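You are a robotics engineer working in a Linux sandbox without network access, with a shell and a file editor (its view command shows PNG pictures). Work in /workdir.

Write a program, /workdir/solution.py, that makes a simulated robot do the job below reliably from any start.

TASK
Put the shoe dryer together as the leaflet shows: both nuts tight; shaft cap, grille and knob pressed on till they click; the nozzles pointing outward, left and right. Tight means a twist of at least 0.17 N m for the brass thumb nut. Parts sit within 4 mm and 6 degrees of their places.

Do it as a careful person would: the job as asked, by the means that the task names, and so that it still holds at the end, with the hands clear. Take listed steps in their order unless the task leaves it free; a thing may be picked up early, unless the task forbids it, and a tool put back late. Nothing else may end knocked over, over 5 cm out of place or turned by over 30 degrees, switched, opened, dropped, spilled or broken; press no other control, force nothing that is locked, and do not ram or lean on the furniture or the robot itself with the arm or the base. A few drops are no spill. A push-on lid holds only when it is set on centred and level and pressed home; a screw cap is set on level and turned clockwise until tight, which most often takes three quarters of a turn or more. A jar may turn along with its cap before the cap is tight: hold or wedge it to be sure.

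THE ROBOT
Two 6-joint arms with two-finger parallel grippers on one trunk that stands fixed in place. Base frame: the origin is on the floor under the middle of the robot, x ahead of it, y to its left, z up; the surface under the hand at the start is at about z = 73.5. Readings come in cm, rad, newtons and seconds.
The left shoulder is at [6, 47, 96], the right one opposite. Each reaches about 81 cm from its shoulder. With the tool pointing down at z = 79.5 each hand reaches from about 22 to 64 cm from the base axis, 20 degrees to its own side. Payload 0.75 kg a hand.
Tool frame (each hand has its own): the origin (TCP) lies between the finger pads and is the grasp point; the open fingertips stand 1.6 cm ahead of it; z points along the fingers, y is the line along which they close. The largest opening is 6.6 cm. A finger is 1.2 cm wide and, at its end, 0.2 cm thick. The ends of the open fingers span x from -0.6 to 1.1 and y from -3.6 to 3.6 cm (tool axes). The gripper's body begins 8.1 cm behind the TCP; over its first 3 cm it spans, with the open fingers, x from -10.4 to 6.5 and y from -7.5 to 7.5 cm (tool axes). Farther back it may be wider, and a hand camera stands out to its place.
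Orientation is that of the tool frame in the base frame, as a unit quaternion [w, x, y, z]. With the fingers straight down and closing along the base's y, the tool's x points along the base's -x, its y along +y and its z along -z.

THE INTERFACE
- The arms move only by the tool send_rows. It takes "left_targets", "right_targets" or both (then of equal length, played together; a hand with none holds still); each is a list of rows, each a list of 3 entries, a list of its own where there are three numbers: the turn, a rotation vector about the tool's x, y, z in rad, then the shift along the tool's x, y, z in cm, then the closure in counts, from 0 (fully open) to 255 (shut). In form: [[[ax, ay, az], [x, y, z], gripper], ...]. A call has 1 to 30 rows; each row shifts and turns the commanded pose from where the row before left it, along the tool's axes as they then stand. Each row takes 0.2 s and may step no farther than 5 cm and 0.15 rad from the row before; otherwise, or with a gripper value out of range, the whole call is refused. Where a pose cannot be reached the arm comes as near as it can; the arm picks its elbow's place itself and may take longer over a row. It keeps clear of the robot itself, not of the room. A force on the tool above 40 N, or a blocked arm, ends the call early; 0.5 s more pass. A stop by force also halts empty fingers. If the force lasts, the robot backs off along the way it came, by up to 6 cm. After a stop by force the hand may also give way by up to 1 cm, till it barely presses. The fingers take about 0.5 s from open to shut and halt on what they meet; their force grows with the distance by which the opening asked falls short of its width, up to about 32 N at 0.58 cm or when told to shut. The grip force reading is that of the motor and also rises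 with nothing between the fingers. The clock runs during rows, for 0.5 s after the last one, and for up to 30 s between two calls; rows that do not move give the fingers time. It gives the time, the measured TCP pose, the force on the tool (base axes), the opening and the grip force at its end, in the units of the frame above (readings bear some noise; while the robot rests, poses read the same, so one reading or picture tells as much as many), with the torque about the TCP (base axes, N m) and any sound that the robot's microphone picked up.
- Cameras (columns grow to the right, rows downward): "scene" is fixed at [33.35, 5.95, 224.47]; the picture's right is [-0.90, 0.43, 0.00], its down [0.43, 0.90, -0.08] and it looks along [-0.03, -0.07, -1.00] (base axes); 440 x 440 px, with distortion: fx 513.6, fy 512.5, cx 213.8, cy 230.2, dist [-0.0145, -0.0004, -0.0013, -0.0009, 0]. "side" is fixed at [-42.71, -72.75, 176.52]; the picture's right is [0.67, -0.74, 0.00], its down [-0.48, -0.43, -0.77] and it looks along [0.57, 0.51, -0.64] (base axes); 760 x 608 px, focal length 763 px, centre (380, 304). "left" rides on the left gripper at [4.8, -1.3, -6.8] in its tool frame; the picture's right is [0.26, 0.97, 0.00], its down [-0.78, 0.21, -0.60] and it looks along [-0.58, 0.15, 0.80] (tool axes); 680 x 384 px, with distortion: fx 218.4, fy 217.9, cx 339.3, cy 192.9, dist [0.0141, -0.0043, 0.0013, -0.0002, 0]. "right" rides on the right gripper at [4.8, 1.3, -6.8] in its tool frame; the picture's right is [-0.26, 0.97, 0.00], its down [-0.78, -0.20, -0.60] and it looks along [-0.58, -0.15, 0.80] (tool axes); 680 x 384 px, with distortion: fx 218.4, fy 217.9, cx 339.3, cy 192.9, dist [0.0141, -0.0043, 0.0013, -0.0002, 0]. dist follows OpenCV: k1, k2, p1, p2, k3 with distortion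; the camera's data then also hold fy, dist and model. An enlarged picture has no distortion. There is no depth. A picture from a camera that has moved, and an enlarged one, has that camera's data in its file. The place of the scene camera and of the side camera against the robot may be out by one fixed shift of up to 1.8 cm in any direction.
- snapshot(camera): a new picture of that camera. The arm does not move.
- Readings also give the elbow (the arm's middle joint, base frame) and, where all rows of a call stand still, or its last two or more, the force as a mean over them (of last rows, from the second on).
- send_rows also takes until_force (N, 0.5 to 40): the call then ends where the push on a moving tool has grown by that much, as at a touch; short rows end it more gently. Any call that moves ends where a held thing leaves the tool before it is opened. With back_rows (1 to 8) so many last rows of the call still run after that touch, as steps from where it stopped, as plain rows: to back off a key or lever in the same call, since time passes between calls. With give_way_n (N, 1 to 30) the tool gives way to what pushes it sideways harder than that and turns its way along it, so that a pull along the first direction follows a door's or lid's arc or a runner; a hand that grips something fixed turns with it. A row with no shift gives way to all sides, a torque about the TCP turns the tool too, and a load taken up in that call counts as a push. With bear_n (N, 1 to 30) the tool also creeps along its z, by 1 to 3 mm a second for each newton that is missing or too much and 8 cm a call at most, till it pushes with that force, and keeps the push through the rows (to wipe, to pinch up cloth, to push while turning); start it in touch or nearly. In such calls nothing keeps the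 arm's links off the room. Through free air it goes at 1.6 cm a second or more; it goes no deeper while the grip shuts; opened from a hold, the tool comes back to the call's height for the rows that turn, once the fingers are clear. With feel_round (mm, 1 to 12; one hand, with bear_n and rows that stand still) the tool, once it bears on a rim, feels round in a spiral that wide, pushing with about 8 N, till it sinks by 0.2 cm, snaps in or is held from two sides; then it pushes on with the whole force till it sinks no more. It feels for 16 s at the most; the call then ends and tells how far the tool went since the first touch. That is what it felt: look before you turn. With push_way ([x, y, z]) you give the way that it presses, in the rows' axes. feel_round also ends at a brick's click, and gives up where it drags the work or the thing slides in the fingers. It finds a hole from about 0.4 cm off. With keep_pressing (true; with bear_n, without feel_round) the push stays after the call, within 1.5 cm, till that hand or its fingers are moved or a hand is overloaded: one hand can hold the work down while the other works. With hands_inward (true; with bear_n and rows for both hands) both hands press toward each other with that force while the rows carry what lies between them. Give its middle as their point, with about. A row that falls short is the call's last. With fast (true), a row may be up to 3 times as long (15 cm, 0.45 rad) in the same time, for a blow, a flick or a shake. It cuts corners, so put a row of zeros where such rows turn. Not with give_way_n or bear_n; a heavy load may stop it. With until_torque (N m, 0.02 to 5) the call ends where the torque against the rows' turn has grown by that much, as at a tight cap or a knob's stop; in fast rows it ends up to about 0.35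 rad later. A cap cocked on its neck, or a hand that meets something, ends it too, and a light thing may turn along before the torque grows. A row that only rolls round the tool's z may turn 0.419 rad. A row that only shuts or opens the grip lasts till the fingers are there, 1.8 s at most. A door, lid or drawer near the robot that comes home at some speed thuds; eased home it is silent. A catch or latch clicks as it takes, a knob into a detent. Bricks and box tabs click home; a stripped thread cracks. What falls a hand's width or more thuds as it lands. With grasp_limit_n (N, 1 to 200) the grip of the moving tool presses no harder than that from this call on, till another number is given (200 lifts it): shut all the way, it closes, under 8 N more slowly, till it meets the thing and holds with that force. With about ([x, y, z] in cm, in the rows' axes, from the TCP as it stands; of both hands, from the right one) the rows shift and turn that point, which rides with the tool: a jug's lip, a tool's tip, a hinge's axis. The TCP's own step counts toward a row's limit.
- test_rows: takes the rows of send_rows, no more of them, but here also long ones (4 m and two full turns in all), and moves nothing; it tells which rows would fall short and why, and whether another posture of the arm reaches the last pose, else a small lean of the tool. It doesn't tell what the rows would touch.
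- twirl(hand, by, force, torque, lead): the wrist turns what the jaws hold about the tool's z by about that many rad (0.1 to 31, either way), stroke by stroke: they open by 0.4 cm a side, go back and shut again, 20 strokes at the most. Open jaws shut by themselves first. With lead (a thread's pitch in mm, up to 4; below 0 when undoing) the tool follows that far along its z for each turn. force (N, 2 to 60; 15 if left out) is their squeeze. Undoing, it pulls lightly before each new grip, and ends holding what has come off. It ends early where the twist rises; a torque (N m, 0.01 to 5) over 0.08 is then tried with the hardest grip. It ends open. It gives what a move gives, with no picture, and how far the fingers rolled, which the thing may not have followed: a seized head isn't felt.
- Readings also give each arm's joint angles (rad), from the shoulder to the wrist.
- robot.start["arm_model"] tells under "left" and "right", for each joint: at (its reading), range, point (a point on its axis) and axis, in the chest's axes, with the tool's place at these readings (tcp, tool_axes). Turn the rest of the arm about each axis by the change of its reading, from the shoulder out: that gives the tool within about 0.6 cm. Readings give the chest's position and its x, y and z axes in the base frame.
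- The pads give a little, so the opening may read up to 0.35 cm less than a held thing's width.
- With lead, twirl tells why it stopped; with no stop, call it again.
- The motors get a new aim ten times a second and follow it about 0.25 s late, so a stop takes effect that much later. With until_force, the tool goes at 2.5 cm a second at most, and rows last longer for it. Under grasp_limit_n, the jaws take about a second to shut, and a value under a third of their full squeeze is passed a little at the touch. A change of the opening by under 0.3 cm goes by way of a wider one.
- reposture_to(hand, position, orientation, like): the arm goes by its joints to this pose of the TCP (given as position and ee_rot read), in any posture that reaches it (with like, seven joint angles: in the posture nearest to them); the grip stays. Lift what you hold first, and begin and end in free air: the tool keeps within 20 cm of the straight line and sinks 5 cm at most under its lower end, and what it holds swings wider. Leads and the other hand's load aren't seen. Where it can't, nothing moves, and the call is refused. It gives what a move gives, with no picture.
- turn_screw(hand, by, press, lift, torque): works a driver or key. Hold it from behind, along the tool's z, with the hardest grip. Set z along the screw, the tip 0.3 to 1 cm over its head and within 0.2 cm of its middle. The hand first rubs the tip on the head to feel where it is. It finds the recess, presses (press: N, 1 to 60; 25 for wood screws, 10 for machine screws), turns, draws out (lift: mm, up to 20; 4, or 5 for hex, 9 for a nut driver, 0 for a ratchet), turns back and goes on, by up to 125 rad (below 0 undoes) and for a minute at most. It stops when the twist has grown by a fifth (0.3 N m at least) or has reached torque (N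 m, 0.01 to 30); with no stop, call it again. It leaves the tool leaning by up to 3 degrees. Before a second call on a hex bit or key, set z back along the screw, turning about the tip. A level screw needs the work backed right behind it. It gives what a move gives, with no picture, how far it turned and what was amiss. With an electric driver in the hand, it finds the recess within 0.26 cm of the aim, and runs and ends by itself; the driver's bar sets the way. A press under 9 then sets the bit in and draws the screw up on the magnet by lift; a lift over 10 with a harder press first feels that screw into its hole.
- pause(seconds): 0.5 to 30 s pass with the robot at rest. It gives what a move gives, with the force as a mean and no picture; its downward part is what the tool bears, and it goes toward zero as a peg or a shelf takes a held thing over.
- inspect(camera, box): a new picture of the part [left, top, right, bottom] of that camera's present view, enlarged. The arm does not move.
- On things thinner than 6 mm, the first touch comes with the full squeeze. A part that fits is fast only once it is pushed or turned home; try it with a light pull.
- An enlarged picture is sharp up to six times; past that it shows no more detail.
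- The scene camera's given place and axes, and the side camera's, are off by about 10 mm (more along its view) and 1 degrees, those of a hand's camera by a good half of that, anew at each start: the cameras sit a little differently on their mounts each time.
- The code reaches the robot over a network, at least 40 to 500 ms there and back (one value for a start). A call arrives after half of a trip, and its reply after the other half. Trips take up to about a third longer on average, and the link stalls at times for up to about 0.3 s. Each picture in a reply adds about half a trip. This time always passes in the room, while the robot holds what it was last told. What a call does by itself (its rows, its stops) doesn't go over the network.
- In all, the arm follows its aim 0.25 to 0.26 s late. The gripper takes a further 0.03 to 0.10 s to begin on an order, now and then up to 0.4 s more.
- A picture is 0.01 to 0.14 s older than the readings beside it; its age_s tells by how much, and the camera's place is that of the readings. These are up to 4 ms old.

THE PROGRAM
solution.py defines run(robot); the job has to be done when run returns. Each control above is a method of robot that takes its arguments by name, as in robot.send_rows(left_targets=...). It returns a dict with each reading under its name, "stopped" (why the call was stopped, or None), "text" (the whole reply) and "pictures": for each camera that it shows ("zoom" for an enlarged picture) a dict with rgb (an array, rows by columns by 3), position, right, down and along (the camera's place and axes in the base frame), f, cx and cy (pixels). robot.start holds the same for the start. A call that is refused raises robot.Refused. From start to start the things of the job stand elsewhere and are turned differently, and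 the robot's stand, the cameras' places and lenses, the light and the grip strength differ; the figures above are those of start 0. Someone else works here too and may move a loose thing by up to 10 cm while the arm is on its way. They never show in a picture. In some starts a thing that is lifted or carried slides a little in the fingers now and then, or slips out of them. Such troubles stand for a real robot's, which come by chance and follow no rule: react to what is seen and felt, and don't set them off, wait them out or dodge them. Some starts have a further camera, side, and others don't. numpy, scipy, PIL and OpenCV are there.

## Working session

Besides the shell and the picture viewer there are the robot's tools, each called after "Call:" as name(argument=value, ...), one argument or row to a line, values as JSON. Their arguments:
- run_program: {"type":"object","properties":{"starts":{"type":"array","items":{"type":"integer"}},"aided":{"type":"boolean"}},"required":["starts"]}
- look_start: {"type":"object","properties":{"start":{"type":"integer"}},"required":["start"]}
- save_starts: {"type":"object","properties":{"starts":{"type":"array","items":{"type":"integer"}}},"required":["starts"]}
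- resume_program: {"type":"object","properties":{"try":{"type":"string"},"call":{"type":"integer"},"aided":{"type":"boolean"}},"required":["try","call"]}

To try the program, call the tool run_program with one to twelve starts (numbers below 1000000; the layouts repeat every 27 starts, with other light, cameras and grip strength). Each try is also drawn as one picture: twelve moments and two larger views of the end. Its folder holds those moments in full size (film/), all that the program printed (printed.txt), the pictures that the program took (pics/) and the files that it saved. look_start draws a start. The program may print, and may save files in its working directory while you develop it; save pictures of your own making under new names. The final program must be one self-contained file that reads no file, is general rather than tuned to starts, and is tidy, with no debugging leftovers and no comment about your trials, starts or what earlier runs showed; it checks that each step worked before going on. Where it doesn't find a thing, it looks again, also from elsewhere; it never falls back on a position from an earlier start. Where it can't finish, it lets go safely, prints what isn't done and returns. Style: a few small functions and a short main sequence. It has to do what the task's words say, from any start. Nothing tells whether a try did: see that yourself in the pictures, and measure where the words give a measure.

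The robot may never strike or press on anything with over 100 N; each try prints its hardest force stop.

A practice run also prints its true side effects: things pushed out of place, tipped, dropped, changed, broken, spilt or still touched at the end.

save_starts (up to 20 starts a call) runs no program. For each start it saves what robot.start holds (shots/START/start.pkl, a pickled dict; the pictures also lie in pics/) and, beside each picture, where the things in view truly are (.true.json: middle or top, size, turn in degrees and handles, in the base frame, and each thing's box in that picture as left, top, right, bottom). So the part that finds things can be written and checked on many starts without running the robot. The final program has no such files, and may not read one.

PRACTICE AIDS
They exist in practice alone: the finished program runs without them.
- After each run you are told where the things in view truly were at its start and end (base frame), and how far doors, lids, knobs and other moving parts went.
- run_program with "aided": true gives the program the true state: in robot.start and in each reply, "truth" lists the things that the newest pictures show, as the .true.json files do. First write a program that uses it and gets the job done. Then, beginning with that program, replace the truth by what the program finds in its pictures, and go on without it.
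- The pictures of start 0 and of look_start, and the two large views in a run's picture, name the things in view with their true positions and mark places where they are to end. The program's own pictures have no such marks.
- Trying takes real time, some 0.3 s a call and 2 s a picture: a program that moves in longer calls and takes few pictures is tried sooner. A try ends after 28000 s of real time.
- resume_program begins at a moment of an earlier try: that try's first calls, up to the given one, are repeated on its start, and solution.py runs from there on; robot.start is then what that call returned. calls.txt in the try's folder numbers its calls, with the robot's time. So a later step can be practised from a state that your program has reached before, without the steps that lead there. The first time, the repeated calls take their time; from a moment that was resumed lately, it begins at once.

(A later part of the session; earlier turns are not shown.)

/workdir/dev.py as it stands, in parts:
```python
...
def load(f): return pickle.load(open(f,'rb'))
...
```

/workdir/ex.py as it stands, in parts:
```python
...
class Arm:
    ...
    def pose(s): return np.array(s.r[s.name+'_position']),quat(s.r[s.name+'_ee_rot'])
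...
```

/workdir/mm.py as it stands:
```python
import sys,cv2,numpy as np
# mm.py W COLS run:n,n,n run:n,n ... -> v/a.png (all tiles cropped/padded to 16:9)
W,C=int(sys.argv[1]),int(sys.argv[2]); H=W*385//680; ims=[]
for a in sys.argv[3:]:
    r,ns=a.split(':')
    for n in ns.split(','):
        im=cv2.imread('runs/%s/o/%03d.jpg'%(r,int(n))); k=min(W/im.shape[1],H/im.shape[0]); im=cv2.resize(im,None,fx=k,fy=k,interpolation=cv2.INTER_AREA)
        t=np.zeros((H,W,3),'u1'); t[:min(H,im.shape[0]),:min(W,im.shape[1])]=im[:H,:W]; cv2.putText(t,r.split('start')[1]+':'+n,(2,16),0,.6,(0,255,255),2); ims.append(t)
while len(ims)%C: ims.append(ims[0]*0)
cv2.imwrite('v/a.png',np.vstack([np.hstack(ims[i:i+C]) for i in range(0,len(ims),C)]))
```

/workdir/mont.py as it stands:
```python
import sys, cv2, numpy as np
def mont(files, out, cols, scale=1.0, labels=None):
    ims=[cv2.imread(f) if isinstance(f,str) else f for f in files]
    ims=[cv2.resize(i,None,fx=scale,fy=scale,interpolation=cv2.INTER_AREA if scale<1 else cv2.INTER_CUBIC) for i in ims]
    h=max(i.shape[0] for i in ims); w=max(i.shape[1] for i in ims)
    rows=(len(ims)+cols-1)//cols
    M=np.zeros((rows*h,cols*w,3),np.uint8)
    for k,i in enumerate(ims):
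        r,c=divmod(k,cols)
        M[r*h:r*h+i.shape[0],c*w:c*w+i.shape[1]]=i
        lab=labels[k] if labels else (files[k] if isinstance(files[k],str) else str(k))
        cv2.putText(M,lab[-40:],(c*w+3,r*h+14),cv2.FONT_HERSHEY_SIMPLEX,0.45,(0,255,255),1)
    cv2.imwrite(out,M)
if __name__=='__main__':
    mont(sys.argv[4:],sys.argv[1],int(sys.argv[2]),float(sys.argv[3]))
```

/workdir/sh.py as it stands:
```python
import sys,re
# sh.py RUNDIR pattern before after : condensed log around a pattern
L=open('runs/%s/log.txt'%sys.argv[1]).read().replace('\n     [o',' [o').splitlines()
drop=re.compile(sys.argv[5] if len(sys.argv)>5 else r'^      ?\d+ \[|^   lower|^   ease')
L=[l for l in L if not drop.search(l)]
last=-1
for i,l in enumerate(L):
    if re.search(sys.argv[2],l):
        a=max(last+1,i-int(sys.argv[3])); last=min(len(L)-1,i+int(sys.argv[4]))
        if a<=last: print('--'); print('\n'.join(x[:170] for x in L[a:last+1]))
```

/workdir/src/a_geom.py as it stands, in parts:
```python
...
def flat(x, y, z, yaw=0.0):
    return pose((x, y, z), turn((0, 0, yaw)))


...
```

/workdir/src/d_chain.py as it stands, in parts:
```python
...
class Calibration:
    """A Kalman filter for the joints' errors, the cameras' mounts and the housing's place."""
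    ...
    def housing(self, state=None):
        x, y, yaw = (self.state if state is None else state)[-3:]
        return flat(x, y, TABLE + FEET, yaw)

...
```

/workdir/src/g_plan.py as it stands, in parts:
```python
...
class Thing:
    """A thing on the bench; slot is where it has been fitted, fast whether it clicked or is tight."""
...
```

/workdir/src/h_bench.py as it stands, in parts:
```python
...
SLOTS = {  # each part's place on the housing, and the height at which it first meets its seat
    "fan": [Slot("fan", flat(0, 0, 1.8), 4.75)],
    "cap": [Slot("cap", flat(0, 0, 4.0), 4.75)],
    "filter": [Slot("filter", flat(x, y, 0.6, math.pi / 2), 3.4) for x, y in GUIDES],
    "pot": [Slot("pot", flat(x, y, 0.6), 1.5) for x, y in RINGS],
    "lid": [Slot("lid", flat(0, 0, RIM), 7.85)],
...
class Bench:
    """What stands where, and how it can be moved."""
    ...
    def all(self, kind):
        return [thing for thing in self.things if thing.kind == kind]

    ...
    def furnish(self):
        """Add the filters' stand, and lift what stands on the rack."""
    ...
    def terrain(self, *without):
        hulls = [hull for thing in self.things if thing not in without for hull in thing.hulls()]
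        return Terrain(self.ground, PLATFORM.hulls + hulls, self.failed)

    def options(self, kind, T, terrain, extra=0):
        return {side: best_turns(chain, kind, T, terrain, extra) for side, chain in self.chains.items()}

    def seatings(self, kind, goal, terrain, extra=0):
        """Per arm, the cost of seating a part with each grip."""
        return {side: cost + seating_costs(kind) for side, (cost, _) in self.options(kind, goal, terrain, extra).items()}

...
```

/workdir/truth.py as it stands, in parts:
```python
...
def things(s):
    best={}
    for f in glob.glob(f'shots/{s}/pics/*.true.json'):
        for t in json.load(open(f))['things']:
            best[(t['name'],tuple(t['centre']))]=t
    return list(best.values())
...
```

```bash
cd /workdir && cat > t51.py <<'E'
from dev import *
import gzip
def bench_of(run):
    st=pickle.load(gzip.open('runs/%s/st_survey.pkl'%run)); cal=Calibration(st['start']); b=Bench(cal.chains); b.ground,b.table=st['ground'],st['table']
    b.things=[Thing(k,T) for k,T,i in st['things']]; return b
if __name__=='__main__':
    b=bench_of('033_start103'); b.things.append(Thing('filter',flat(34.42,29.51,74.1))); b.furnish()
    fan=b.all('fan')[0]; fan.T=flat(60.3,-53,73.5); H=b.housing.T.copy()
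    for x in (40.42,41.2):
        b.housing.T=pose((x,-8.6,73.7),H[:3,:3])
        ter=b.terrain(fan)
        print({s:c for s,(c,_) in b.options('fan',fan.T,ter).items()})
        print(b.seatings('fan',b.housing.T@SLOTS['fan'][0].place,ter))
        print(b.seatings('fan',b.housing.T@SLOTS['fan'][0].place,None))
E
python t51.py
```

```text
{'left': array([inf, inf, inf, inf, inf, inf, inf, inf, inf, inf, inf, inf, inf, inf, inf, inf, inf, inf, inf, inf, inf, inf, inf]), 'right': array([0.77, 0.76, 1.14, 2.  , 5.53,  inf,  inf,  inf,  inf,  inf,  inf,  inf, 1.01, 1.25, 1.83, 2.34,  inf,  inf,  inf,  inf,  inf,  inf,  inf])}
{'left': array([ inf,  inf,  inf, 6.66, 7.22,  inf,  inf,  inf,  inf,  inf,  inf,  inf,  inf,  inf, 6.28, 6.94,  inf,  inf,  inf,  inf,  inf,  inf,  inf]), 'right': array([1.15, 1.49, 3.72, 4.06, 4.44,  inf,  inf,  inf,  inf,  inf,  inf,  inf, 1.49, 2.39, 2.73, 6.44,  inf,  inf,  inf,  inf,  inf,  inf,  inf])}
{'left': array([ inf,  inf,  inf, 3.3 , 2.07, 2.07, 2.39, 2.68, 3.24, 4.29, 5.72,  inf,  inf,  inf, 3.23, 1.94, 2.1 , 2.41, 2.66, 3.13, 4.17, 5.57,  inf]), 'right': array([0.  , 0.34, 0.72, 1.06, 1.44, 1.77, 2.09, 2.37, 2.68, 3.03, 3.95, 6.2 , 0.34, 0.72, 1.06, 1.44, 1.77, 2.09, 2.37, 2.68, 3.03, 4.11, 6.4 ])}
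{'left': array([inf, inf, inf, inf, inf, inf, inf, inf, inf, inf, inf, inf, inf, inf, inf, inf, inf, inf, inf, inf, inf, inf, inf]), 'right': array([0.77, 0.76, 1.14, 2.  , 5.53,  inf,  inf,  inf,  inf,  inf,  inf,  inf, 1.01, 1.25, 1.83, 2.34,  inf,  inf,  inf,  inf,  inf,  inf,  inf])}
{'left': array([ inf,  inf,  inf, 7.38, 7.39,  inf,  inf,  inf,  inf,  inf,  inf,  inf,  inf,  inf, 7.68, 7.08,  inf,  inf,  inf,  inf,  inf,  inf,  inf]), 'right': array([1.15, 1.49, 3.72, 4.06, 4.44,  inf,  inf,  inf,  inf,  inf,  inf,  inf, 1.49, 2.39, 2.73, 6.44,  inf,  inf,  inf,  inf,  inf,  inf,  inf])}
{'left': array([ inf,  inf,  inf, 3.85, 2.2 , 2.14, 2.49, 2.76, 3.26, 4.37, 6.64,  inf,  inf,  inf, 3.84, 2.08, 2.16, 2.53, 2.75, 3.14, 4.24, 5.68,  inf]), 'right': array([0.  , 0.34, 0.72, 1.06, 1.44, 1.77, 2.09, 2.37, 2.68, 3.03, 4.06, 6.26, 0.34, 0.72, 1.06, 1.44, 1.77, 2.09, 2.37, 2.68, 3.03, 4.26, 6.36])}
```

```bash
cd /workdir && python sh.py 033_start99 "MOVE nut" 0 75 "^   ease|found" | cut -c1-150 | head -90
```

```text
--
MOVE nut left False 3.6 [39.62 11.27 75.41] [ 0.12  0.03 -0.99] [32.9 47.5 73.5]
  travel right [ 24. -66. 106.] risk 0.7 21
  travel left [39.22 11.19 79.73] risk 1.0 30
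  track nut 0.69 144 0.69 [ 0.63 -0.02  0.35] [ 0.18  0.09 -0.01] [o021] c114
  track nut 0.63 143 0.63 [-0.02 -0.01  0.09] [ 0.1  -0.04 -0.12] [o022] c116
  at pick [ 0.01 -0.03  0.13]
  hold 0.58 143 2.36 [ 0.08 -0.    0.06  0.88 -0.28  0.25] [o023] c122
  travel left [33.06 47.03 78.59] risk 0.8 20
  hold 0.63 143 2.36 [-0.02 -0.01  0.05  0.81  0.32  0.24] [o024] c124
   lower [-0.   -0.    0.93] [ 0.6 -0.6  0.7]
   lower [0.   0.04 0.5 ] [ 0.5 -0.1  2.6]
   lower [-0.03  0.06  0.28] [ 0.3 -0.3  1.1]
   lower [-0.02  0.04  0.23] [-1.3  0.2  7.2]
   lower [0.   0.03 0.19] [-1.  -0.8 10.3]
  track nut 0.64 144 0.64 [-0.03 -0.    0.  ] [ 0.08  0.   -0.16] [o025] c133
MOVE nut right False 3.7 [ 28.83 -14.21  75.45] [-0. -0. -1.] [ 47.3 -53.3  73.5]
  travel left [ 24.  66. 106.] risk 0.6 17
  travel right [ 28.83 -14.21  79.66] risk 1.3 36
  track nut 0.7 144 0.7 [-0.21  0.23  0.18] [-0.17  0.12  0.01] [o026] c137
  track nut 0.65 144 0.65 [ 0.08 -0.    0.  ] [-0.16 -0.01  0.17] [o027] c139
  at pick [ 0.09 -0.06 -0.14]
  hold 0.58 144 2.39 [ 0.05 -0.04  0.09 -0.85  0.65  0.01] [o028] c148
  travel right [ 47.06 -53.47  78.41] risk 1.5 40
  hold 0.69 144 2.39 [-0.03 -0.01  0.03  0.22 -0.37  0.  ] [o029] c151
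   lower [-0.   -0.    2.43] [0.3 0.3 2.9]
   lower [ 0.08 -0.02  2.42] [-2.4  1.   6.9]
Trouble: something keeps the nut off the table
  travel right [ 47.52 -53.13  78.44] risk 1.3 37
  hold 0.59 144 2.39 [ 0.02 -0.   -0.02 -0.01  0.44 -0.01] [o030] c156
   lower [-0.   -0.    2.85] [-1.1 -0.9  0.6]
   lower [ 0.1  -0.04  2.85] [-0.7 -0.3  8.1]
Trouble: something keeps the nut off the table
  travel right [ 47.13 -53.07  78.42] risk 0.7 21
  hold 0.5 144 2.39 [ 0.07  0.03 -0.08  0.28  0.84 -0.02] [o031] c160
   lower [-0.   -0.    2.51] [-3.1 -0.5  0.1]
   lower [ 0.31 -0.09  2.57] [-5.8  0.8  8. ]
Trouble: something keeps the nut off the table
  travel right [ 47.2  -53.62  78.34] risk 1.6 46
  hold 0.64 144 2.39 [ 0.02  0.02 -0.03 -1.17  0.    0.07] [o032] c165
   lower [-0.   -0.    0.91] [ 1.8 -0.7  0.5]
   lower [-0.02  0.01  0.53] [ 0.  -1.1  1.9]
   lower [-0.02  0.01  0.35] [0.4 0.7 1.6]
   lower [-0.04  0.04  0.19] [ 0.5 -0.3  0.5]
   lower [-0.03  0.04  0.09] [ 0.4 -1.3  3.3]
   lower [-0.02  0.03  0.07] [-0.1  0.2  8.2]
  track nut 0.7 144 0.7 [-0.02  0.02  0.18] [ 0.11 -0.05 -0.1 ] [o033] c175
  travel right [ 24. -66. 106.] risk 0.9 27
  housing 0.67 971 [ 0. -0. -0.] [-0.03  0.02 -0.  ] [o034] c185
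  AUDIT filter [36.4 37.8 76.5] 0 1.5
  AUDIT filter [34.4 33.8 76.5] 0 1.4
  AUDIT lid [50.4 31.9 74.8] 0 1.3
  AUDIT long tube [ 44.  -45.   80.6] 0 25.2
  AUDIT short tube [ 73.8 -21.8  77.6] 0 13.5 [o035] c185
MOVE fan left False 4.4 [28.81 14.89 75.4 ] [ 0. -0. -1.] [39.3 50.7 73.5]
  travel left [28.81 14.89 80.3 ] risk 1.0 29
  track fan 0.74 268 0.74 [0.66 0.09 0.21] [ 0.14  0.4  -0.01] [o036] c187
  track fan 0.7 283 0.7 [-0.06 -0.    0.02] [ 0.17  0.04 -0.5 ] [o037] c189
  at pick [ 0.   -0.09  0.03]
  hold 0.67 272 5.27 [-0.   -0.08 -0.04 -0.21  0.86  0.01] [o038] c195
  travel left [39.62 50.6  78.39] risk 0.8 24
  hold 0.62 272 5.27 [-0.   -0.    0.    0.09  0.03 -0.  ] [o039] c197
   lower [-0.   -0.    0.94] [0.1 0.2 2.1]
   lower [-0.01 -0.    0.57] [-0.3  0.1  1.4]
   lower [-0.02  0.01  0.29] [0.3 0.4 1.9]
   lower [-0.02  0.01  0.24] [-1.  -0.3  4.5]
   lower [-0.    0.01  0.21] [-1.9  0.3  8.8]
  track fan 0.68 285 0.68 [-0.1  -0.16 -0.14] [-0.35  0.81 -0.59] [o040] c206
  travel left [45.29  4.25 84.28] risk 0.8 19
  housing 0.58 612 [ 0.3  -0.27  0.12] [-0.08  0.44  0.01] [o041] c208
  tugged [ 1.09  0.45  0.05  0.2  -0.93  1.85] [ 9.1 -3.3 -0.2] None
  travel left [33.51  4.37 97.02] risk 0.2 6
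  housing 0.58 791 [-0.24  0.1  -0.03] [0.18 0.62 1.66] [o042] c219
  travel left [32.68  1.81 97.02] risk 0.6 18
  housing 0.53 913 [ 0.2   0.11 -0.11] [ 0.31 -0.04  0.11] [o043] c221
MOVE fan left True 2.3 [39.14 50.53 75.51] [-0.01  0.11 -0.99] [37.99  1.71 75.5 ]
  travel left [39.2  50.05 80.69] risk 0.7 19
--
  track fan 0.74 280 0.74 [ 0.34 -0.04  0.06] [ 0.2  -0.15 -0.85] [o044] c223
  track fan 0.74 281 0.74 [-0.15  0.09 -0.05] [-0.01  0.07 -0.04] [o045] c225
  at pick [ 0.16  0.07 -0.  ]
  hold 0.63 272 5.2 [ 0.01 -0.16 -0.   -0.05  0.01  0.01] [o046] c231
  travel left [38.34  1.75 83.39] risk 0.7 21
  housing 0.61 574 [ 0.03 -0.05  0.09] [ 0.43 -0.14  0.21] [o047] c233
  hold 0.67 272 5.2 [ 0.   -0.01  0.01  0.22 -0.03 -0.06] [o048] c234
  seat 0.69 404 [0.03 0.01 0.06] load off [ 0.11  0.58  4.71  1.29 -0.31  0.07] [o049] c234
  hold 0.68 272 5.2 [-0.    0.    0.    0.   -0.05 -0.  ] [o050] c236
  seat 0.7 397 [ 0.04 -0.    0.03] load off [ 0.06  0.06  3.93 -0.   -0.37  0.06] [o051] c236
      0 [0.06 0.06] 0.98 [ 0.8 -0.9  1. ] [ 0.    0.37 -0.06] [0. 0.]
      1 [0.05 0.04] 0.69 [ 1.7 -1.   0.9] [ 0.01  0.26 -0.07] [0. 0.]
```

```bash
cd /workdir && python sh.py 033_start103 "MOVE fan" 0 26 "^   ease|found" | cut -c1-150 | tail -20; python sh.py 033_start99 "saved survey" 24 3 | cut -c1-120; rm -f v/a.png; python - <<'E'
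import cv2
im=cv2.imread('/workdir/runs/033_start99/o/035.jpg'); print(im.shape); cv2.imwrite('/workdir/v/a.png',im)
E
```

```text
  travel right [ 60.03 -53.71  78.3 ] risk 1.7 49
  hold 0.64 270 5.12 [-0.03 -0.02  0.04 -0.21 -0.51 -0.  ] [o011] c64
   lower [-0.   -0.    0.65] [-6.1  0.1  1.1]
   lower [ 0.15 -0.03  0.5 ] [-3.   0.9  1.6]
   lower [ 0.16 -0.01  0.32] [-3.   0.1  1.1]
   lower [ 0.18 -0.01  0.17] [-2.6  0.2  1. ]
   lower [ 0.25 -0.02  0.07] [-0.6 -0.3  0.8]
   lower [ 0.33 -0.    0.01] [ 1.4 -1.3  0.7]
   lower [ 0.13  0.02 -0.26] [ 1.9 -1.2  0.7]
   lower [ 0.13  0.02 -0.29] [0.6 0.7 0.8]
   lower [ 0.2   0.01 -0.34] [1.4 0.  0.9]
   lower [ 0.19 -0.01 -0.42] [ 2.3 -0.2  1.2]
   lower [ 0.21 -0.02 -0.51] [ 2.9 -0.3  9.9]
  track fan 0.77 278 0.77 [ 0.15  0.03 -0.02] [ 0.09 -0.12  0.16] [o012] c79
  travel right [33.12 -7.91 84.3 ] risk 1.2 34
  housing 0.7 655 [-0.16  0.06 -0.04] [ 0.76 -0.22  0.14] [o013] c82
  tugged [ 0.99 -0.32  0.05 -0.02 -0.72 -0.67] [ 7.7  2.3 -0.3] None
  travel right [41.37 -8.77 97.7 ] risk 0.4 11
  housing 0.57 994 [-0.12 -0.01 -0.08] [ 0.18 -0.19  0.06] [o014] c93
  travel right [41.2  -8.81 97.7 ] risk 0.6 17
--
  found long tube 0.54 [ 32.31 -22.67  73.5 ] 1.0
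  found long tube 0.47 [ 73.19 -21.32  73.5 ] 1.0
  found nozzle 0.76 [ 41.28 -26.98  73.51] 1.0
  found nozzle 0.66 [ 47.63 -17.92  73.48] 1.0
  found nozzle 0.61 [ 46.19 -34.46  73.48] 1.0
  found nozzle 0.58 [ 55.04 -47.95  73.44] 1.0
  found short tube 0.57 [ 68.62 -34.32  73.5 ] 1.0
  found short tube 0.5 [ 41.76 -46.57  73.5 ] 1.0
  found filter 0.59 [33.01 33.6  74.1 ] 1.0
  found filter 0.57 [34.94 37.54 74.1 ] 1.0
  found pot 0.59 [ 35.07 -12.06  73.5 ] 1.0
  found pot 0.53 [36.16  3.68 73.5 ] 1.0
  found fan 0.82 [28.43 14.82 73.5 ] 1.0
  found grille 0.72 [ 57.7  -31.27  73.5 ] 1.0
  found nut 0.77 [40.01 11.36 73.5 ] 1.0
  found nut 0.73 [ 28.74 -14.5   73.5 ] 1.0
  found knob 0.53 [ 41.21 -37.24  73.5 ] 1.0
  found cap 0.66 [32.69 -2.29 73.5 ] 1.0
  found rack 0.47 [ 47.93 -28.39  73.5 ] 1.0
  AUDIT filter [36.4 37.8 76.5] 0 1.5
  AUDIT filter [34.4 33.8 76.5] 0 1.4
  AUDIT lid [50.4 31.9 74.8] 0 1.3
  AUDIT long tube [ 43.9 -45.   80.6] 0 25.2
  AUDIT short tube [ 73.8 -21.8  77.6] 0 13.5 [o005] c38
== saved survey call 38
SITE [52.85  1.06 73.7 ] [36.85  1.06 73.7 ]
MOVE pot left False 2.8 [36.54  3.68 77.  ] [ 0.  0. -1.] [34.5 23.5 73.5]
  travel left [36.54  3.68 82.3 ] risk 1.0 30
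(1320, 1320, 3)
```

View /workdir/v/a.png

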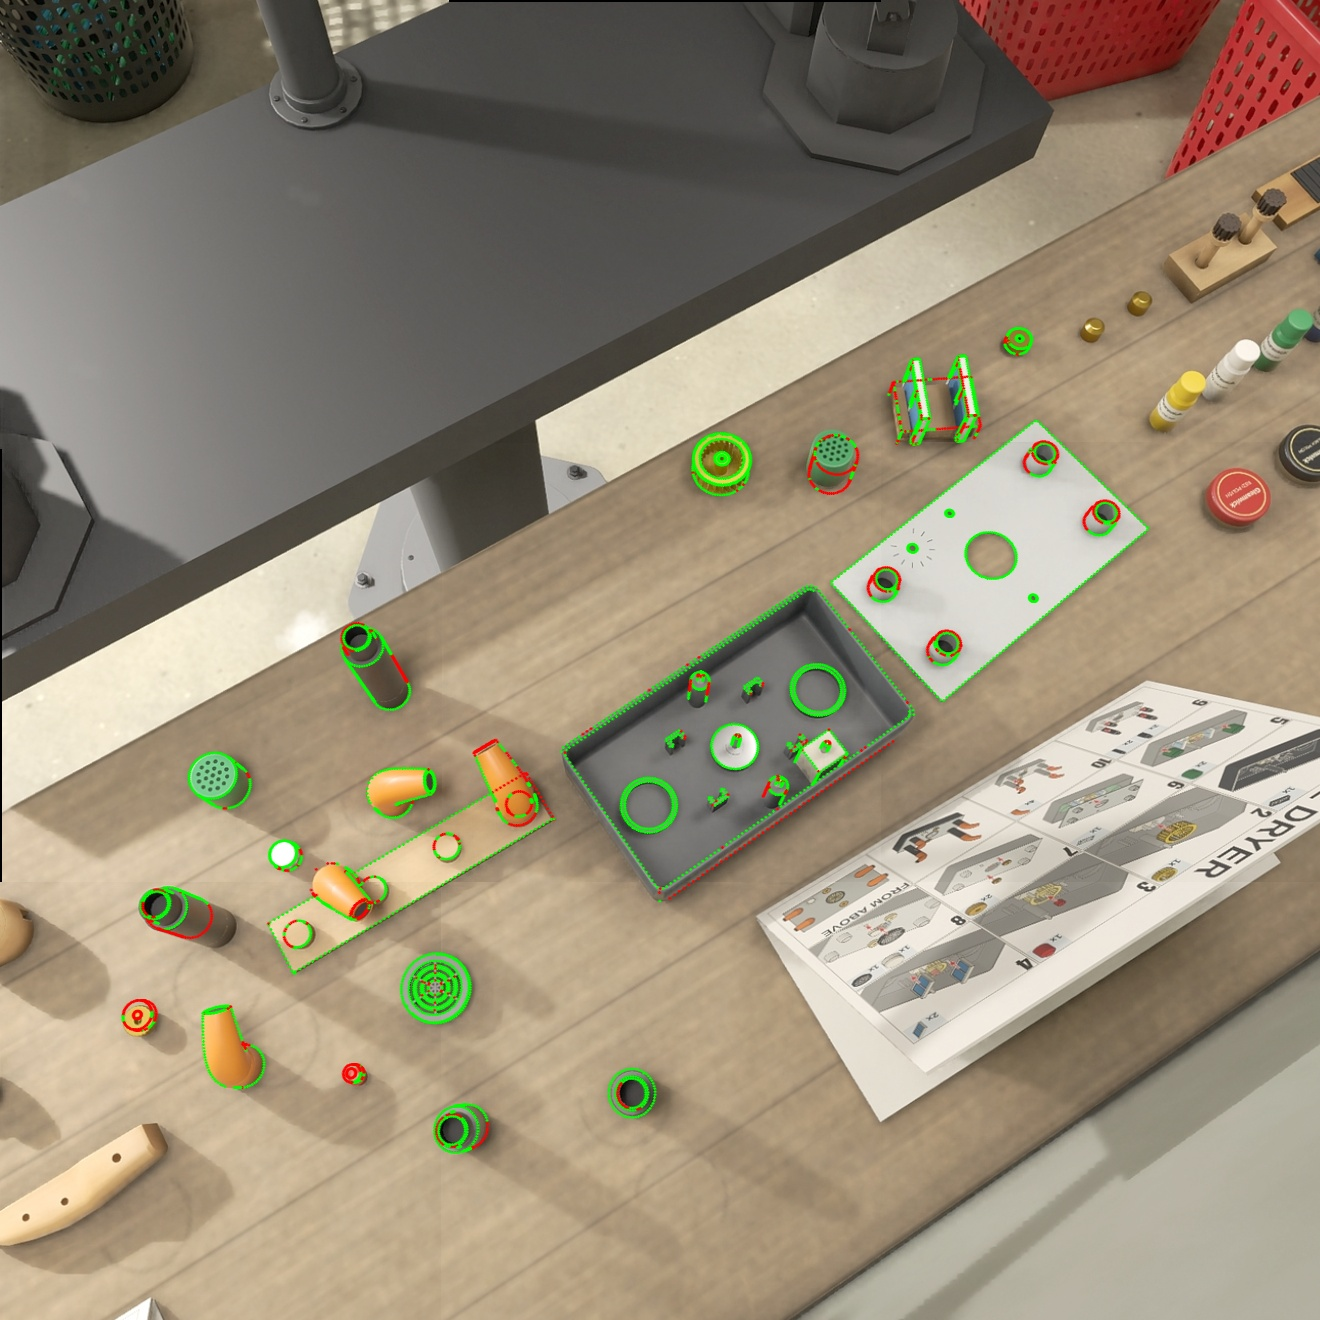

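```bash
cd /workdir && python sh.py 033_start99 "MOVE filter" 0 150 "^   ease|found|AUDIT" | cut -c1-140 | head -150
```

```text
--
MOVE filter left True 7.7 [35.19 37.42 79.04] [ 0.11 -0.05 -0.99] [38.6  -2.57 74.3 ]
  travel right [ 24. -66. 106.] risk 1.1 31
  travel left [34.77 37.63 83.9 ] risk 0.7 19
  track filter 0.56 212 0.56 [ 0.92 -0.03  0.43] [-0.19 -0.29 -0.04] [o064] c302
  track filter 0.56 209 0.56 [-0.01 -0.07 -0.14] [ 0.09 -0.06 -0.15] [o065] c304
  at pick [ 0.07 -0.03 -0.12]
  hold 0.47 239 0.71 [-0.17 -0.02 -0.24 -1.2  -0.8  -0.05] [o066] c311
  travel left [38.86 -2.42 84.65] risk 0.9 27
  housing 0.57 613 [-0.03 -0.07  0.12] [-0.11  0.05 -0.15] [o067] c313
  hold 0.52 236 0.71 [ 0.03 -0.02 -0.11  0.24 -0.14  0.33] [o068] c314
  seat 0.64 563 [-0.01 -0.01  0.11] load off [ 0.3   0.27  5.3   0.78 -0.83 -0.03] [o069] c314
  hold 0.52 232 0.71 [-0.06 -0.   -0.03  0.1  -0.87  0.35] [o070] c316
  seat 0.69 498 [-0.02 -0.01  0.01] load off [-0.05 -0.03  3.46  0.13 -0.83 -0.47] [o071] c316
      0 [-0.05 -0.03] 0.66 [ 1.  -2.4  1.6] [-0.13  0.83  0.47] [0. 0.]
      1 [-0.03 -0.03] 0.49 [ 0.6 -2.1  1.1] [-0.    0.73  0.46] [0. 0.]
      2 [-0.05 -0.01] 0.26 [-1.   0.1  0.6] [-0.01  0.73  0.44] [0. 0.]
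      3 [-0.05 -0.01] 0.23 [-1.4 -0.8  1. ] [-0.01  0.73  0.44] [0. 0.]
      4 [-0.03 -0.01] 0.07 [-1.   0.2  2.8] [-0.13  0.72  0.55] [0. 0.]
      5 [-0.05  0.  ] -0.05 [-1.6  1.2  1.7] [-0.11  0.6   0.56] [0. 0.]
      6 [-0.11 -0.01] -0.19 [-2.   1.7  1.9] [-0.1   0.49  0.44] [0. 0.]
      7 [-0.13 -0.  ] -0.4 [-3.   0.9  1.8] [-0.09  0.38  0.43] [0. 0.]
  hold 0.51 218 0.71 [-0.03 -0.01  0.07  0.35  0.21  0.21] [o072] c324
   lower [-0.   -0.    2.34] [-3.   0.9  1.8]
   lower [ 0.06 -0.    1.88] [-2.4  0.4  1.3]
   lower [ 0.02 -0.05  1.14] [-2.7  0.9  0.6]
   lower [-0.   -0.06  0.78] [-1.6 -1.6  2. ]
   lower [ 0.03 -0.11  0.69] [-3.4 -0.1  6.2]
   lower [ 0.05 -0.21  0.66] [-9.2  7.3  8. ]
   press 6 0.57 [ 5.5 -7.6 11.7] [ 0.    1.14  1.01 -0.41  0.64 -0.07]
   press 8 0.57 [-4.   4.8  3.7] [-0.01  0.59  0.14 -0.12 -0.88 -0.18]
   press 10 0.54 [ 5.  -8.3 12.1] [-0.1   1.59  0.25 -0.31  0.62 -0.26]
   press 12 0.55 [-3.5  4.8  5.9] [-0.16  1.16 -0.11 -0.18 -0.81 -0.36]
  hold 0.48 190 0.71 [-0.15  0.02 -0.05 -0.4  -2.26 -0.05] [o073] c334
   in 0.61 [-0.03 -0.    1.  ]
  housing 0.57 590 [-0.09  0.07 -0.12] [ 0.08  0.   -0.16] [o074] c336
  hold 0.51 230 0.71 [ 0.05 -0.08  0.04  1.05  0.1  -0.19] [o075] c337
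  seat 0.63 529 [-0.04  0.05 -0.23] load off [-0.24  0.04  4.86  0.1  -1.2  -0.66] [o076] c337
  hold 0.51 229 0.71 [ 0.01 -0.   -0.06 -0.11 -0.09  0.05] [o077] c339
  seat 0.68 514 [ 0.02 -0.01  0.  ] load off [ 0.23  0.04  4.26 -0.43 -0.34 -0.08] [o078] c339
      0 [0.23 0.04] 1.46 [-4.5  7.3 -0.7] [0.43 0.34 0.08] [0. 0.]
      1 [ 0.32 -0.08] 1.33 [ 0.9 -1.   0.6] [0.76 0.48 0.08] [0. 0.]
      2 [0.09 0.  ] 0.62 [ 2.4 -4.5  8.5] [0.64 0.37 0.13] [0. 0.]
      3 [ 0.06 -0.02] 0.59 [ 1.1 -2.5  4.7] [0.64 0.36 0.13] [0. 0.]
      4 [-0.16 -0.04] 0.34 [ 2.8 -6.8  7.7] [0.52 0.35 0.23] [-0.04  0.  ]
  hold 0.54 217 0.71 [-0.54  0.03 -0.36 -1.09 -8.24  0.55] [o079] c344
  housing 0.57 594 [-0.01  0.02 -0.12] [ 0.1  -0.11 -0.08] [o080] c346
  hold 0.51 220 0.71 [ 0.09 -0.02  0.13  0.44  1.18 -0.38] [o081] c347
  seat 0.64 535 [-0.01  0.03 -0.12] load off [ 0.27 -0.    5.18  1.1  -7.18 -0.47] [o082] c347
  hold 0.5 220 0.71 [-0.01  0.01  0.01 -0.02 -0.02 -0.01] [o083] c349
  seat 0.67 482 [0.08 0.   0.01] load off [ 0.16  0.05  3.93 -0.08 -0.14 -0.07] [o084] c349
      0 [0.16 0.05] 1.13 [-4.1  6.3  0.3] [0.08 0.14 0.07] [-0.04  0.  ]
      1 [0.14 0.03] 1.16 [-0.5  0.6  1.5] [ 0.23 -0.19  0.2 ] [-0.04  0.  ]
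      2 [-0.1  -0.06] 0.61 [ 1.7 -3.2  6.4] [ 0.35 -0.29  0.25] [-0.04  0.  ]
      3 [-0.13 -0.07] 0.57 [ 1.9 -3.6  6.1] [ 0.36 -0.41  0.14] [-0.04  0.  ]
      4 [-0.13 -0.07] 0.57 [-2.   1.4  4.7] [ 0.36 -0.41  0.14] [-0.04  0.  ]
      5 [-0.11 -0.07] 0.56 [ 0.8 -3.7  7.3] [ 0.35 -0.29  0.13] [-0.04  0.  ]
      6 [-0.21 -0.09] 0.41 [ 1.1 -4.6  8.2] [ 0.38 -0.63  0.25] [0.   0.04]
      7 [-0.34 -0.09] 0.23 [ 0.7 -7.5  6.8] [ 0.4  -0.74  0.46] [0.   0.04]
  hold 0.4 225 0.71 [ 0.08  0.02  0.1  -0.21 -1.59  0.26] [o085] c357
   lower [-0.   -0.    2.94] [ 0.7 -7.5  6.8]
   press 6 3.12 [-3.8  4.6  0.8] [ 0.17 -0.11  1.11  0.24 -1.21 -0.04]
   press 8 2.74 [ 2.8 -5.6  5.4] [ 0.21  0.78  0.82  0.46  0.34 -0.32]
   press 10 2.71 [-6.   6.4  3.6] [ 0.16 -0.12  2.85  0.44 -1.9  -0.05]
   press 12 1.76 [  5.2 -11.7   6.3] [ 0.36  1.32  0.91  0.36  0.74 -0.03]
  hold 0.45 220 0.74 [-0.03  0.12 -0.68 -2.64 18.83 -0.55] [o086] c362
   in 2.44 [ 0.33 -0.02  0.95]
  housing 0.6 568 [ 0.01 -0.03  0.  ] [-0.01 -0.09 -0.04] [o087] c364
  hold 0.44 277 0.7 [-0.02  0.12  0.29 -1.16  1.08 -0.71] [o088] c365
  seat 0.63 500 [-0.03  0.04 -0.06] load off [-0.79  0.27  5.35  1.92 20.34  0.2 ] [o089] c365
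  hold 0.48 269 0.7 [-0.39  0.07 -0.27 -1.26  0.11  0.7 ] [o090] c367
  seat 0.66 439 [ 0.08  0.06 -0.01] load off [ 0.09  0.23  3.61  1.51  0.24 -0.45] [o091] c367
      0 [0.09 0.23] 0.81 [ 3.1 -5.9 -1.4] [-1.51 -0.24  0.45] [0.   0.04]
      1 [-0.03  0.12] 0.88 [ 0.2 -1.3 -0.8] [-1.33  0.03  0.56] [0.   0.04]
      2 [ 0.05 -0.19] 0.88 [ 2.4 -5.3 -1.6] [-0.56  0.33  0.63] [0.   0.04]
      3 [-0.03 -0.06] 0.51 [ 3.2 -5.9  0.5] [-0.45  0.35  0.61] [0.   0.04]
      4 [-0.02 -0.06] 0.51 [ 3.4 -5.9  0.3] [-0.33  0.36  0.51] [0.   0.04]
      5 [0.06 0.04] 0.44 [ 4.1 -6.2  0.8] [-0.22  0.51  0.49] [0.   0.04]
      6 [0.06 0.04] 0.44 [ 0.9 -2.9 -1. ] [-0.22  0.51  0.49] [0.   0.04]
      7 [0.06 0.03] 0.45 [ 1.1 -3.5 -1.3] [-0.22  0.51  0.49] [0.   0.04]
      8 [ 0.09 -0.  ] 0.42 [ 2.9 -4.7  0.7] [0.02 0.52 0.4 ] [0.   0.04]
      9 [ 0.13 -0.04] 0.38 [ 4.4 -5.2  2.1] [0.11 0.76 0.39] [0.   0.04]
      10 [ 0.16 -0.02] 0.34 [ 3.8 -5.4  3. ] [0.32 0.69 0.64] [0.   0.04]
      11 [0.2  0.02] 0.32 [ 4.7 -5.1  3. ] [0.44 0.7  0.65] [0.   0.04]
      12 [0.18 0.11] 0.33 [ 6.6 -5.8  2.8] [0.68 0.83 0.43] [0.   0.04]
      13 [-0.17  0.12] 0.15 [ 3.1 -4.1  1.2] [0.33 0.47 0.63] [0.   0.04]
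      14 [-0.17  0.13] 0.16 [-0.1  1.3 -0.8] [0.33 0.47 0.63] [0.   0.04]
      15 [-0.22  0.14] 0.32 [-1.7  4.8 -0.7] [0.23 0.45 0.51] [0.   0.04]
      16 [-0.18  0.11] 0.48 [-2.9  7.  -1.4] [0.11 0.44 0.63] [0.   0.04]
      17 [ 0.02 -0.23] 0.87 [-2.8  5.1  1. ] [0.68 0.7  0.59] [0.   0.04]
      18 [ 0.06 -0.37] 0.9 [ 0.3 -0.7  0.9] [0.89 0.73 0.74] [0.   0.04]
      19 [ 0.14 -0.07] 0.42 [ 2.3 -3.6  2.6] [0.89 0.75 0.7 ] [0.   0.04]
      20 [0.18 0.09] 0.29 [-0.1  0.1 -0.9] [0.8  0.73 0.44] [0.   0.04]
      21 [0.01 0.12] 0.24 [0.6 0.2 1.2] [0.61 0.37 0.44] [0.   0.04]
      22 [-0.03  0.13] 0.24 [ 0.3  0.7 -0.6] [0.61 0.37 0.44] [0.   0.04]
      23 [-0.03  0.13] 0.23 [-1.1  2.8  0.5] [0.61 0.37 0.44] [0.   0.04]
      24 [-0.07  0.15] 0.05 [-2.6  5.1  1.1] [0.5  0.23 0.44] [0.   0.04]
      25 [-0.    0.07] 0.01 [-4.   8.8  2.1] [0.47 0.35 0.55] [0.   0.04]
      26 [0.02 0.07] -0.01 [-2.8  7.   3.8] [0.47 0.35 0.55] [0.   0.04]
      27 [0.12 0.07] -0.12 [-3.3  8.6  3. ] [0.47 0.48 0.53] [0.12 0.04]
      28 [0.13 0.08] -0.14 [-1.8  7.6  3.6] [0.34 0.47 0.63] [0.12 0.04]
      29 [0.17 0.07] -0.17 [-3.5  9.2  3.2] [0.34 0.47 0.63] [0.12 0.04]
      30 [0.18 0.07] -0.19 [-1.4  5.9  1.7] [0.34 0.47 0.63] [0.12 0.04]
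      31 [0.19 0.07] -0.2 [-1.9  8.   3.7] [0.34 0.47 0.63] [0.12 0.04]
      32 [0.2  0.07] -0.21 [-1.2  4.3  2.9] [0.34 0.47 0.63] [0.12 0.  ]
      33 [0.22 0.06] -0.23 [-2.5  6.8  4.9] [0.34 0.47 0.63] [0.12 0.  ]
      34 [0.24 0.06] -0.24 [-0.9  6.3  4.3] [0.33 0.59 0.62] [ 0.04 -0.04]
  hold 0.58 269 0.7 [-0.34 -0.12 -1.34 -0.37 11.61 -1.1 ] [o092] c402
  housing 0.59 560 [ 0.05  0.01 -0.02] [-0.03  0.33  0.12] [o093] c404
  hold 0.6 269 0.7 [-0.15 -0.04 -0.24  0.08 -0.14  0.06] [o094] c405
  seat 0.65 514 [-0.01  0.02 -0.04] load off [ 0.23 -0.07  6.31 -1.87 10.92 -1.17] [o095] c405
  hold 0.57 269 0.7 [ 0.12  0.01  0.1   0.   -0.47  0.12] [o096] c407
  seat 0.59 457 [-0.    0.01  0.02] load off [ 0.53 -0.26  4.74 -0.86 -1.43 -0.35] [o097] c407
      0 [ 0.53 -0.26] 1.94 [ 1.2 -0.8  8.4] [0.86 1.43 0.35] [ 0.04 -0.04]
      1 [ 0.63 -0.19] 1.83 [ 4.6 -1.2 10.1] [0.97 1.81 0.22] [ 0.04 -0.04]
      2 [ 0.74 -0.06] 1.63 [ 8.6 -3.4 12.4] [ 1.43  2.07 -0.42] [ 0.04 -0.04]
      3 [0.77 0.01] 1.6 [10.1 -0.9 12.4] [ 1.32  2.06 -0.45] [ 0.04 -0.04]
      4 [0.72 0.12] 1.61 [13.9 -3.3 12.7] [ 1.15  1.92 -0.71] [ 0.04 -0.04]
      5 [0.54 0.29] 1.61 [12.3  1.6 11.2] [ 0.79  1.24 -1.45] [ 0.04 -0.04]
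      6 [0.29 0.23] 1.35 [11.3  1.1 13.3] [ 0.37  0.91 -0.48] [ 0.04 -0.04]
      7 [0.28 0.23] 1.33 [12.4  3.7 12.8] [ 0.37  0.91 -0.48] [ 0.04 -0.04]
      8 [0.31 0.21] 1.25 [11.2  6.9 14.5] [ 0.28  0.9  -0.61] [ 0.04 -0.04]
      9 [0.29 0.2 ] 1.26 [11.3  6.4 14.6] [ 0.16  0.99 -0.64] [ 0.04 -0.04]
      10 [0.29 0.16] 1.25 [12.1  8.9 14.6] [-0.19  0.82 -0.57] [ 0.04 -0.04]
      11 [0.26 0.13] 1.26 [12.4  8.9 14.5] [-0.29  0.7  -0.58] [ 0.04 -0.04]
      12 [0.24 0.07] 1.24 [13.4  8.8 14.8] [-0.4   0.68 -0.6 ] [ 0.04 -0.04]
      13 [0.22 0.06] 1.24 [14.5  7.7 14.1] [-0.41  0.68 -0.6 ] [ 0.04 -0.04]
      14 [0.21 0.05] 1.24 [14.7  8.9 15.8] [-0.42  0.79 -0.61] [ 0.04 -0.04]
      15 [0.19 0.05] 1.23 [13.8 10.3 15.7] [-0.51  0.77 -0.74] [ 0.04 -0.04]
      16 [0.19 0.05] 1.23 [13.3  9.7 15.2] [-0.48  0.77 -0.85] [ 0.04 -0.04]
      17 [0.17 0.04] 1.22 [14.9  9.1 15.8] [-0.56  0.64 -0.97] [ 0.04 -0.04]
      18 [0.15 0.06] 1.22 [14.3 11.5 16.1] [-0.56  0.64 -0.97] [ 0.04 -0.04]
      19 [0.15 0.05] 1.22 [15.8  8.2 17.2] [-0.55  0.75 -1.09] [ 0.04 -0.04]
      20 [0.14 0.04] 1.21 [15.2 10.1 15.9] [-0.55  0.75 -1.09] [ 0.04 -0.04]
      21 [0.1  0.05] 1.24 [14.2 11.5 14.2] [-0.55  0.75 -1.09] [ 0.04 -0.04]
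      22 [0.08 0.  ] 1.23 [14.4 11.3 15.5] [-1.04  0.63 -0.37] [ 0.04 -0.04]
      23 [ 0.07 -0.01] 1.22 [14.5 10.9 16.4] [-1.04  0.63 -0.37] [ 0.04 -0.04]
      24 [ 0.07 -0.04] 1.18 [14.5 11.  15.7] [-1.04  0.63 -0.37] [ 0.04 -0.04]
      25 [ 0.02 -0.06] 1.11 [16.1  6.8 16.6] [-0.92  0.51 -0.33] [ 0.04 -0.04]
      26 [-0.   -0.06] 1.09 [14.7  9.2 18.1] [-0.91  0.4  -0.33] [ 0.04 -0.04]
      27 [-0.13 -0.04] 0.93 [14.9  5.3 17.7] [-0.54  0.43 -0.5 ] [ 0.04 -0.04]
      28 [-0.16 -0.05] 0.9 [15.3  9.3 16.8] [-0.55  0.32 -0.38] [ 0.04 -0.04]
      29 [-0.17 -0.05] 0.9 [13.1 11.8 15.1] [-0.55  0.32 -0.38] [ 0.04 -0.04]
      30 [-0.18 -0.06] 0.9 [12.5 12.2 14. ] [-0.58  0.33 -0.27] [ 0.04 -0.04]
      31 [-0.16 -0.09] 0.9 [12.1 12.9 14.6] [-0.73  0.32 -0.07] [ 0.04 -0.04]
      32 [-0.16 -0.11] 0.89 [10.5 14.3 16.8] [-0.77  0.44  0.04] [ 0.04 -0.04]
      33 [-0.16 -0.13] 0.89 [10.3 14.9 17.7] [-0.78  0.34  0.16] [ 0.04 -0.04]
      34 [-0.17 -0.15] 0.89 [10.5 15.9 17. ] [-0.83  0.1   0.52] [ 0.04 -0.04]
      35 [-0.16 -0.14] 0.88 [ 9.8 13.6 16.8] [-0.94  0.09  0.49] [ 0.04 -0.04]
      36 [-0.16 -0.16] 0.88 [ 9.7 14.1 17. ] [-0.86  0.1   0.63] [ 0.04 -0.04]
```

```bash
cd /workdir && python sh.py 033_start99 "filter does not go in" 22 50 "^   ease|found|AUDIT|^      ?\d+ \[" | cut -c1-140; rm -f v/a.png; python mm.py 500 3 033_start99:65,66,71,73,86,92,97,104,108
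```

```text
--
  housing 0.6 568 [ 0.01 -0.03  0.  ] [-0.01 -0.09 -0.04] [o087] c364
  hold 0.44 277 0.7 [-0.02  0.12  0.29 -1.16  1.08 -0.71] [o088] c365
  seat 0.63 500 [-0.03  0.04 -0.06] load off [-0.79  0.27  5.35  1.92 20.34  0.2 ] [o089] c365
  hold 0.48 269 0.7 [-0.39  0.07 -0.27 -1.26  0.11  0.7 ] [o090] c367
  seat 0.66 439 [ 0.08  0.06 -0.01] load off [ 0.09  0.23  3.61  1.51  0.24 -0.45] [o091] c367
  hold 0.58 269 0.7 [-0.34 -0.12 -1.34 -0.37 11.61 -1.1 ] [o092] c402
  housing 0.59 560 [ 0.05  0.01 -0.02] [-0.03  0.33  0.12] [o093] c404
  hold 0.6 269 0.7 [-0.15 -0.04 -0.24  0.08 -0.14  0.06] [o094] c405
  seat 0.65 514 [-0.01  0.02 -0.04] load off [ 0.23 -0.07  6.31 -1.87 10.92 -1.17] [o095] c405
  hold 0.57 269 0.7 [ 0.12  0.01  0.1   0.   -0.47  0.12] [o096] c407
  seat 0.59 457 [-0.    0.01  0.02] load off [ 0.53 -0.26  4.74 -0.86 -1.43 -0.35] [o097] c407
  travel left [37.11 -2.6  81.74] risk 0.4 5
  housing 0.59 563 [-0.14 -0.02  0.05] [-0.08  0.16 -0.35] [o098] c455
  hold 0.54 255 0.69 [-0.03 -0.02 -0.2  -0.17  2.22 -0.06] [o099] c456
  seat 0.58 563 [-0.02 -0.02  0.05] load off [-0.05 -0.22  6.59 -0.45  2.07 -0.04] [o100] c456
  hold 0.57 251 0.69 [-0.19 -0.   -0.13 -0.04 -0.86 -0.02] [o101] c458
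  seat 0.6 384 [-0.08 -0.    0.04] load off [ 0.32 -0.3   4.43 -0.73 -1.28 -0.2 ] [o102] c458
  housing 0.58 516 [-0.08 -0.04 -0.01] [-0.05  0.55 -0.1 ] [o103] c505
  hold 0.59 252 0.69 [-0.1  -0.01 -0.1  -0.   -0.75  0.14] [o104] c506
  seat 0.63 463 [-0.05  0.01 -0.05] load off [-0.36  0.13  4.9   1.62 -0.26  0.04] [o105] c506
  hold 0.57 251 0.69 [-0.13 -0.02 -0.12  0.02 -0.9   0.1 ] [o106] c508
  seat 0.6 374 [-0.09  0.    0.01] load off [ 0.45 -0.12  4.45 -0.34 -1.28  0.18] [o107] c508
Trouble: the filter does not go in
  travel left [38.59 49.97 80.07] risk 0.9 27
  hold 0.45 245 0.69 [ 0.02 -0.   -0.15  0.33 -0.25 -0.48] [o108] c556
   lower [-0.   -0.    1.58] [ 0.   0.7 -1.3]
   lower [ 0.03 -0.01  1.56] [-2.3  0.1  3.9]
   lower [0.35 0.11 1.38] [-2.5  3.6 13.1]
Trouble: something keeps the filter off the table
  travel left [40.   51.41 79.9 ] risk 1.2 35
  hold 0.45 267 0.73 [ 0.67  0.04  0.14 -0.55  0.    0.62] [o109] c562
   lower [-0.   -0.    1.17] [-1.1  0.3  4.9]
   lower [ 0.08 -0.03  1.09] [-4.7 -1.6 17.6]
Trouble: something keeps the filter off the table
  travel left [39.57 50.5  80.05] risk 1.8 53
  hold 0.51 268 0.73 [-0.1  -0.   -0.    0.16  0.14 -0.21] [o110] c567
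   lower [-0.   -0.    1.06] [-2.4 -0.1  9. ]
Trouble: something keeps the filter off the table
  travel left [38.97 50.97 80.06] risk 1.4 39
  hold 0.54 267 0.73 [ 0.17 -0.02 -0.02  0.26 -0.08 -0.2 ] [o111] c571
   lower [-0.   -0.    1.02] [ 1.6 -0.6  7.6]
Trouble: something keeps the filter off the table
  travel left [39.33 50.45 80.03] risk 1.0 29
  hold 0.47 246 0.73 [-0.2   0.   -0.2  -0.34  1.2   0.14] [o112] c574
   lower [-0.   -0.    1.23] [-1.6  0.2  9.8]
Trouble: something keeps the filter off the table
  travel left [38.85 50.67 79.9 ] risk 0.7 21
  hold 0.51 213 0.73 [-0.38 -0.09 -0.56  0.56 -1.2  -0.35] [o113] c577
   lower [-0.   -0.    1.64] [1.1 0.1 2.7]
   lower [0.06 0.05 1.62] [0.4 0.  6.3]
   lower [0.1  0.05 1.58] [-6.3  0.  20.1]
Trouble: something keeps the filter off the table
  travel left [39.36 51.53 79.27] risk 0.7 21
  hold 0.51 185 0.73 [-0.45 -0.01 -0.12 -0.49  0.49  0.49] [o114] c582
   lower [-0.   -0.    1.86] [-0.5  0.6  4.2]
   lower [ 0.06 -0.    1.81] [-3.1 -0.7  7.9]
Trouble: something keeps the filter off the table
  travel left [63.38 47.18 79.18] risk 1.5 30
  hold 0.58 254 0.73 [  0.17  -0.07  -0.51   1.13 -28.78   2.45] [o115] c586
Trouble: the filter has swung round in the fingers
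  travel left [62.2  46.04 76.68] risk 4.9 35
  hold 0.5 268 0.73 [-0.12 -0.01 -0.21  0.04 -0.94 -0.04] [o116] c589
   lower [-0.   -0.    4.48] [4.3 0.1 4.9]
   lower [0.03 0.   4.48] [-0.1  0.3  5.2]
   lower [0.15 0.03 4.48] [-4.7  0.3  7.5]
   lower [0.33 0.03 4.49] [-4.6  0.3 11.3]
   lower [0.43 0.04 4.44] [-1.9  1.3 19.5]
   lower [0.52 0.07 4.39] [-2.8  0.2 21.1]
   lower [0.6  0.06 4.27] [ 2.   0.1 22.1]
   lower [0.6  0.07 3.99] [ 1.6  0.  21.3]
   lower [0.49 0.05 3.56] [ 8.7 -0.6 22.7]
   lower [0.33 0.03 3.09] [ 8.3 -0.2 21.8]
   lower [ 0.29 -0.01  2.84] [ 6.5 -0.6 22.9]
```

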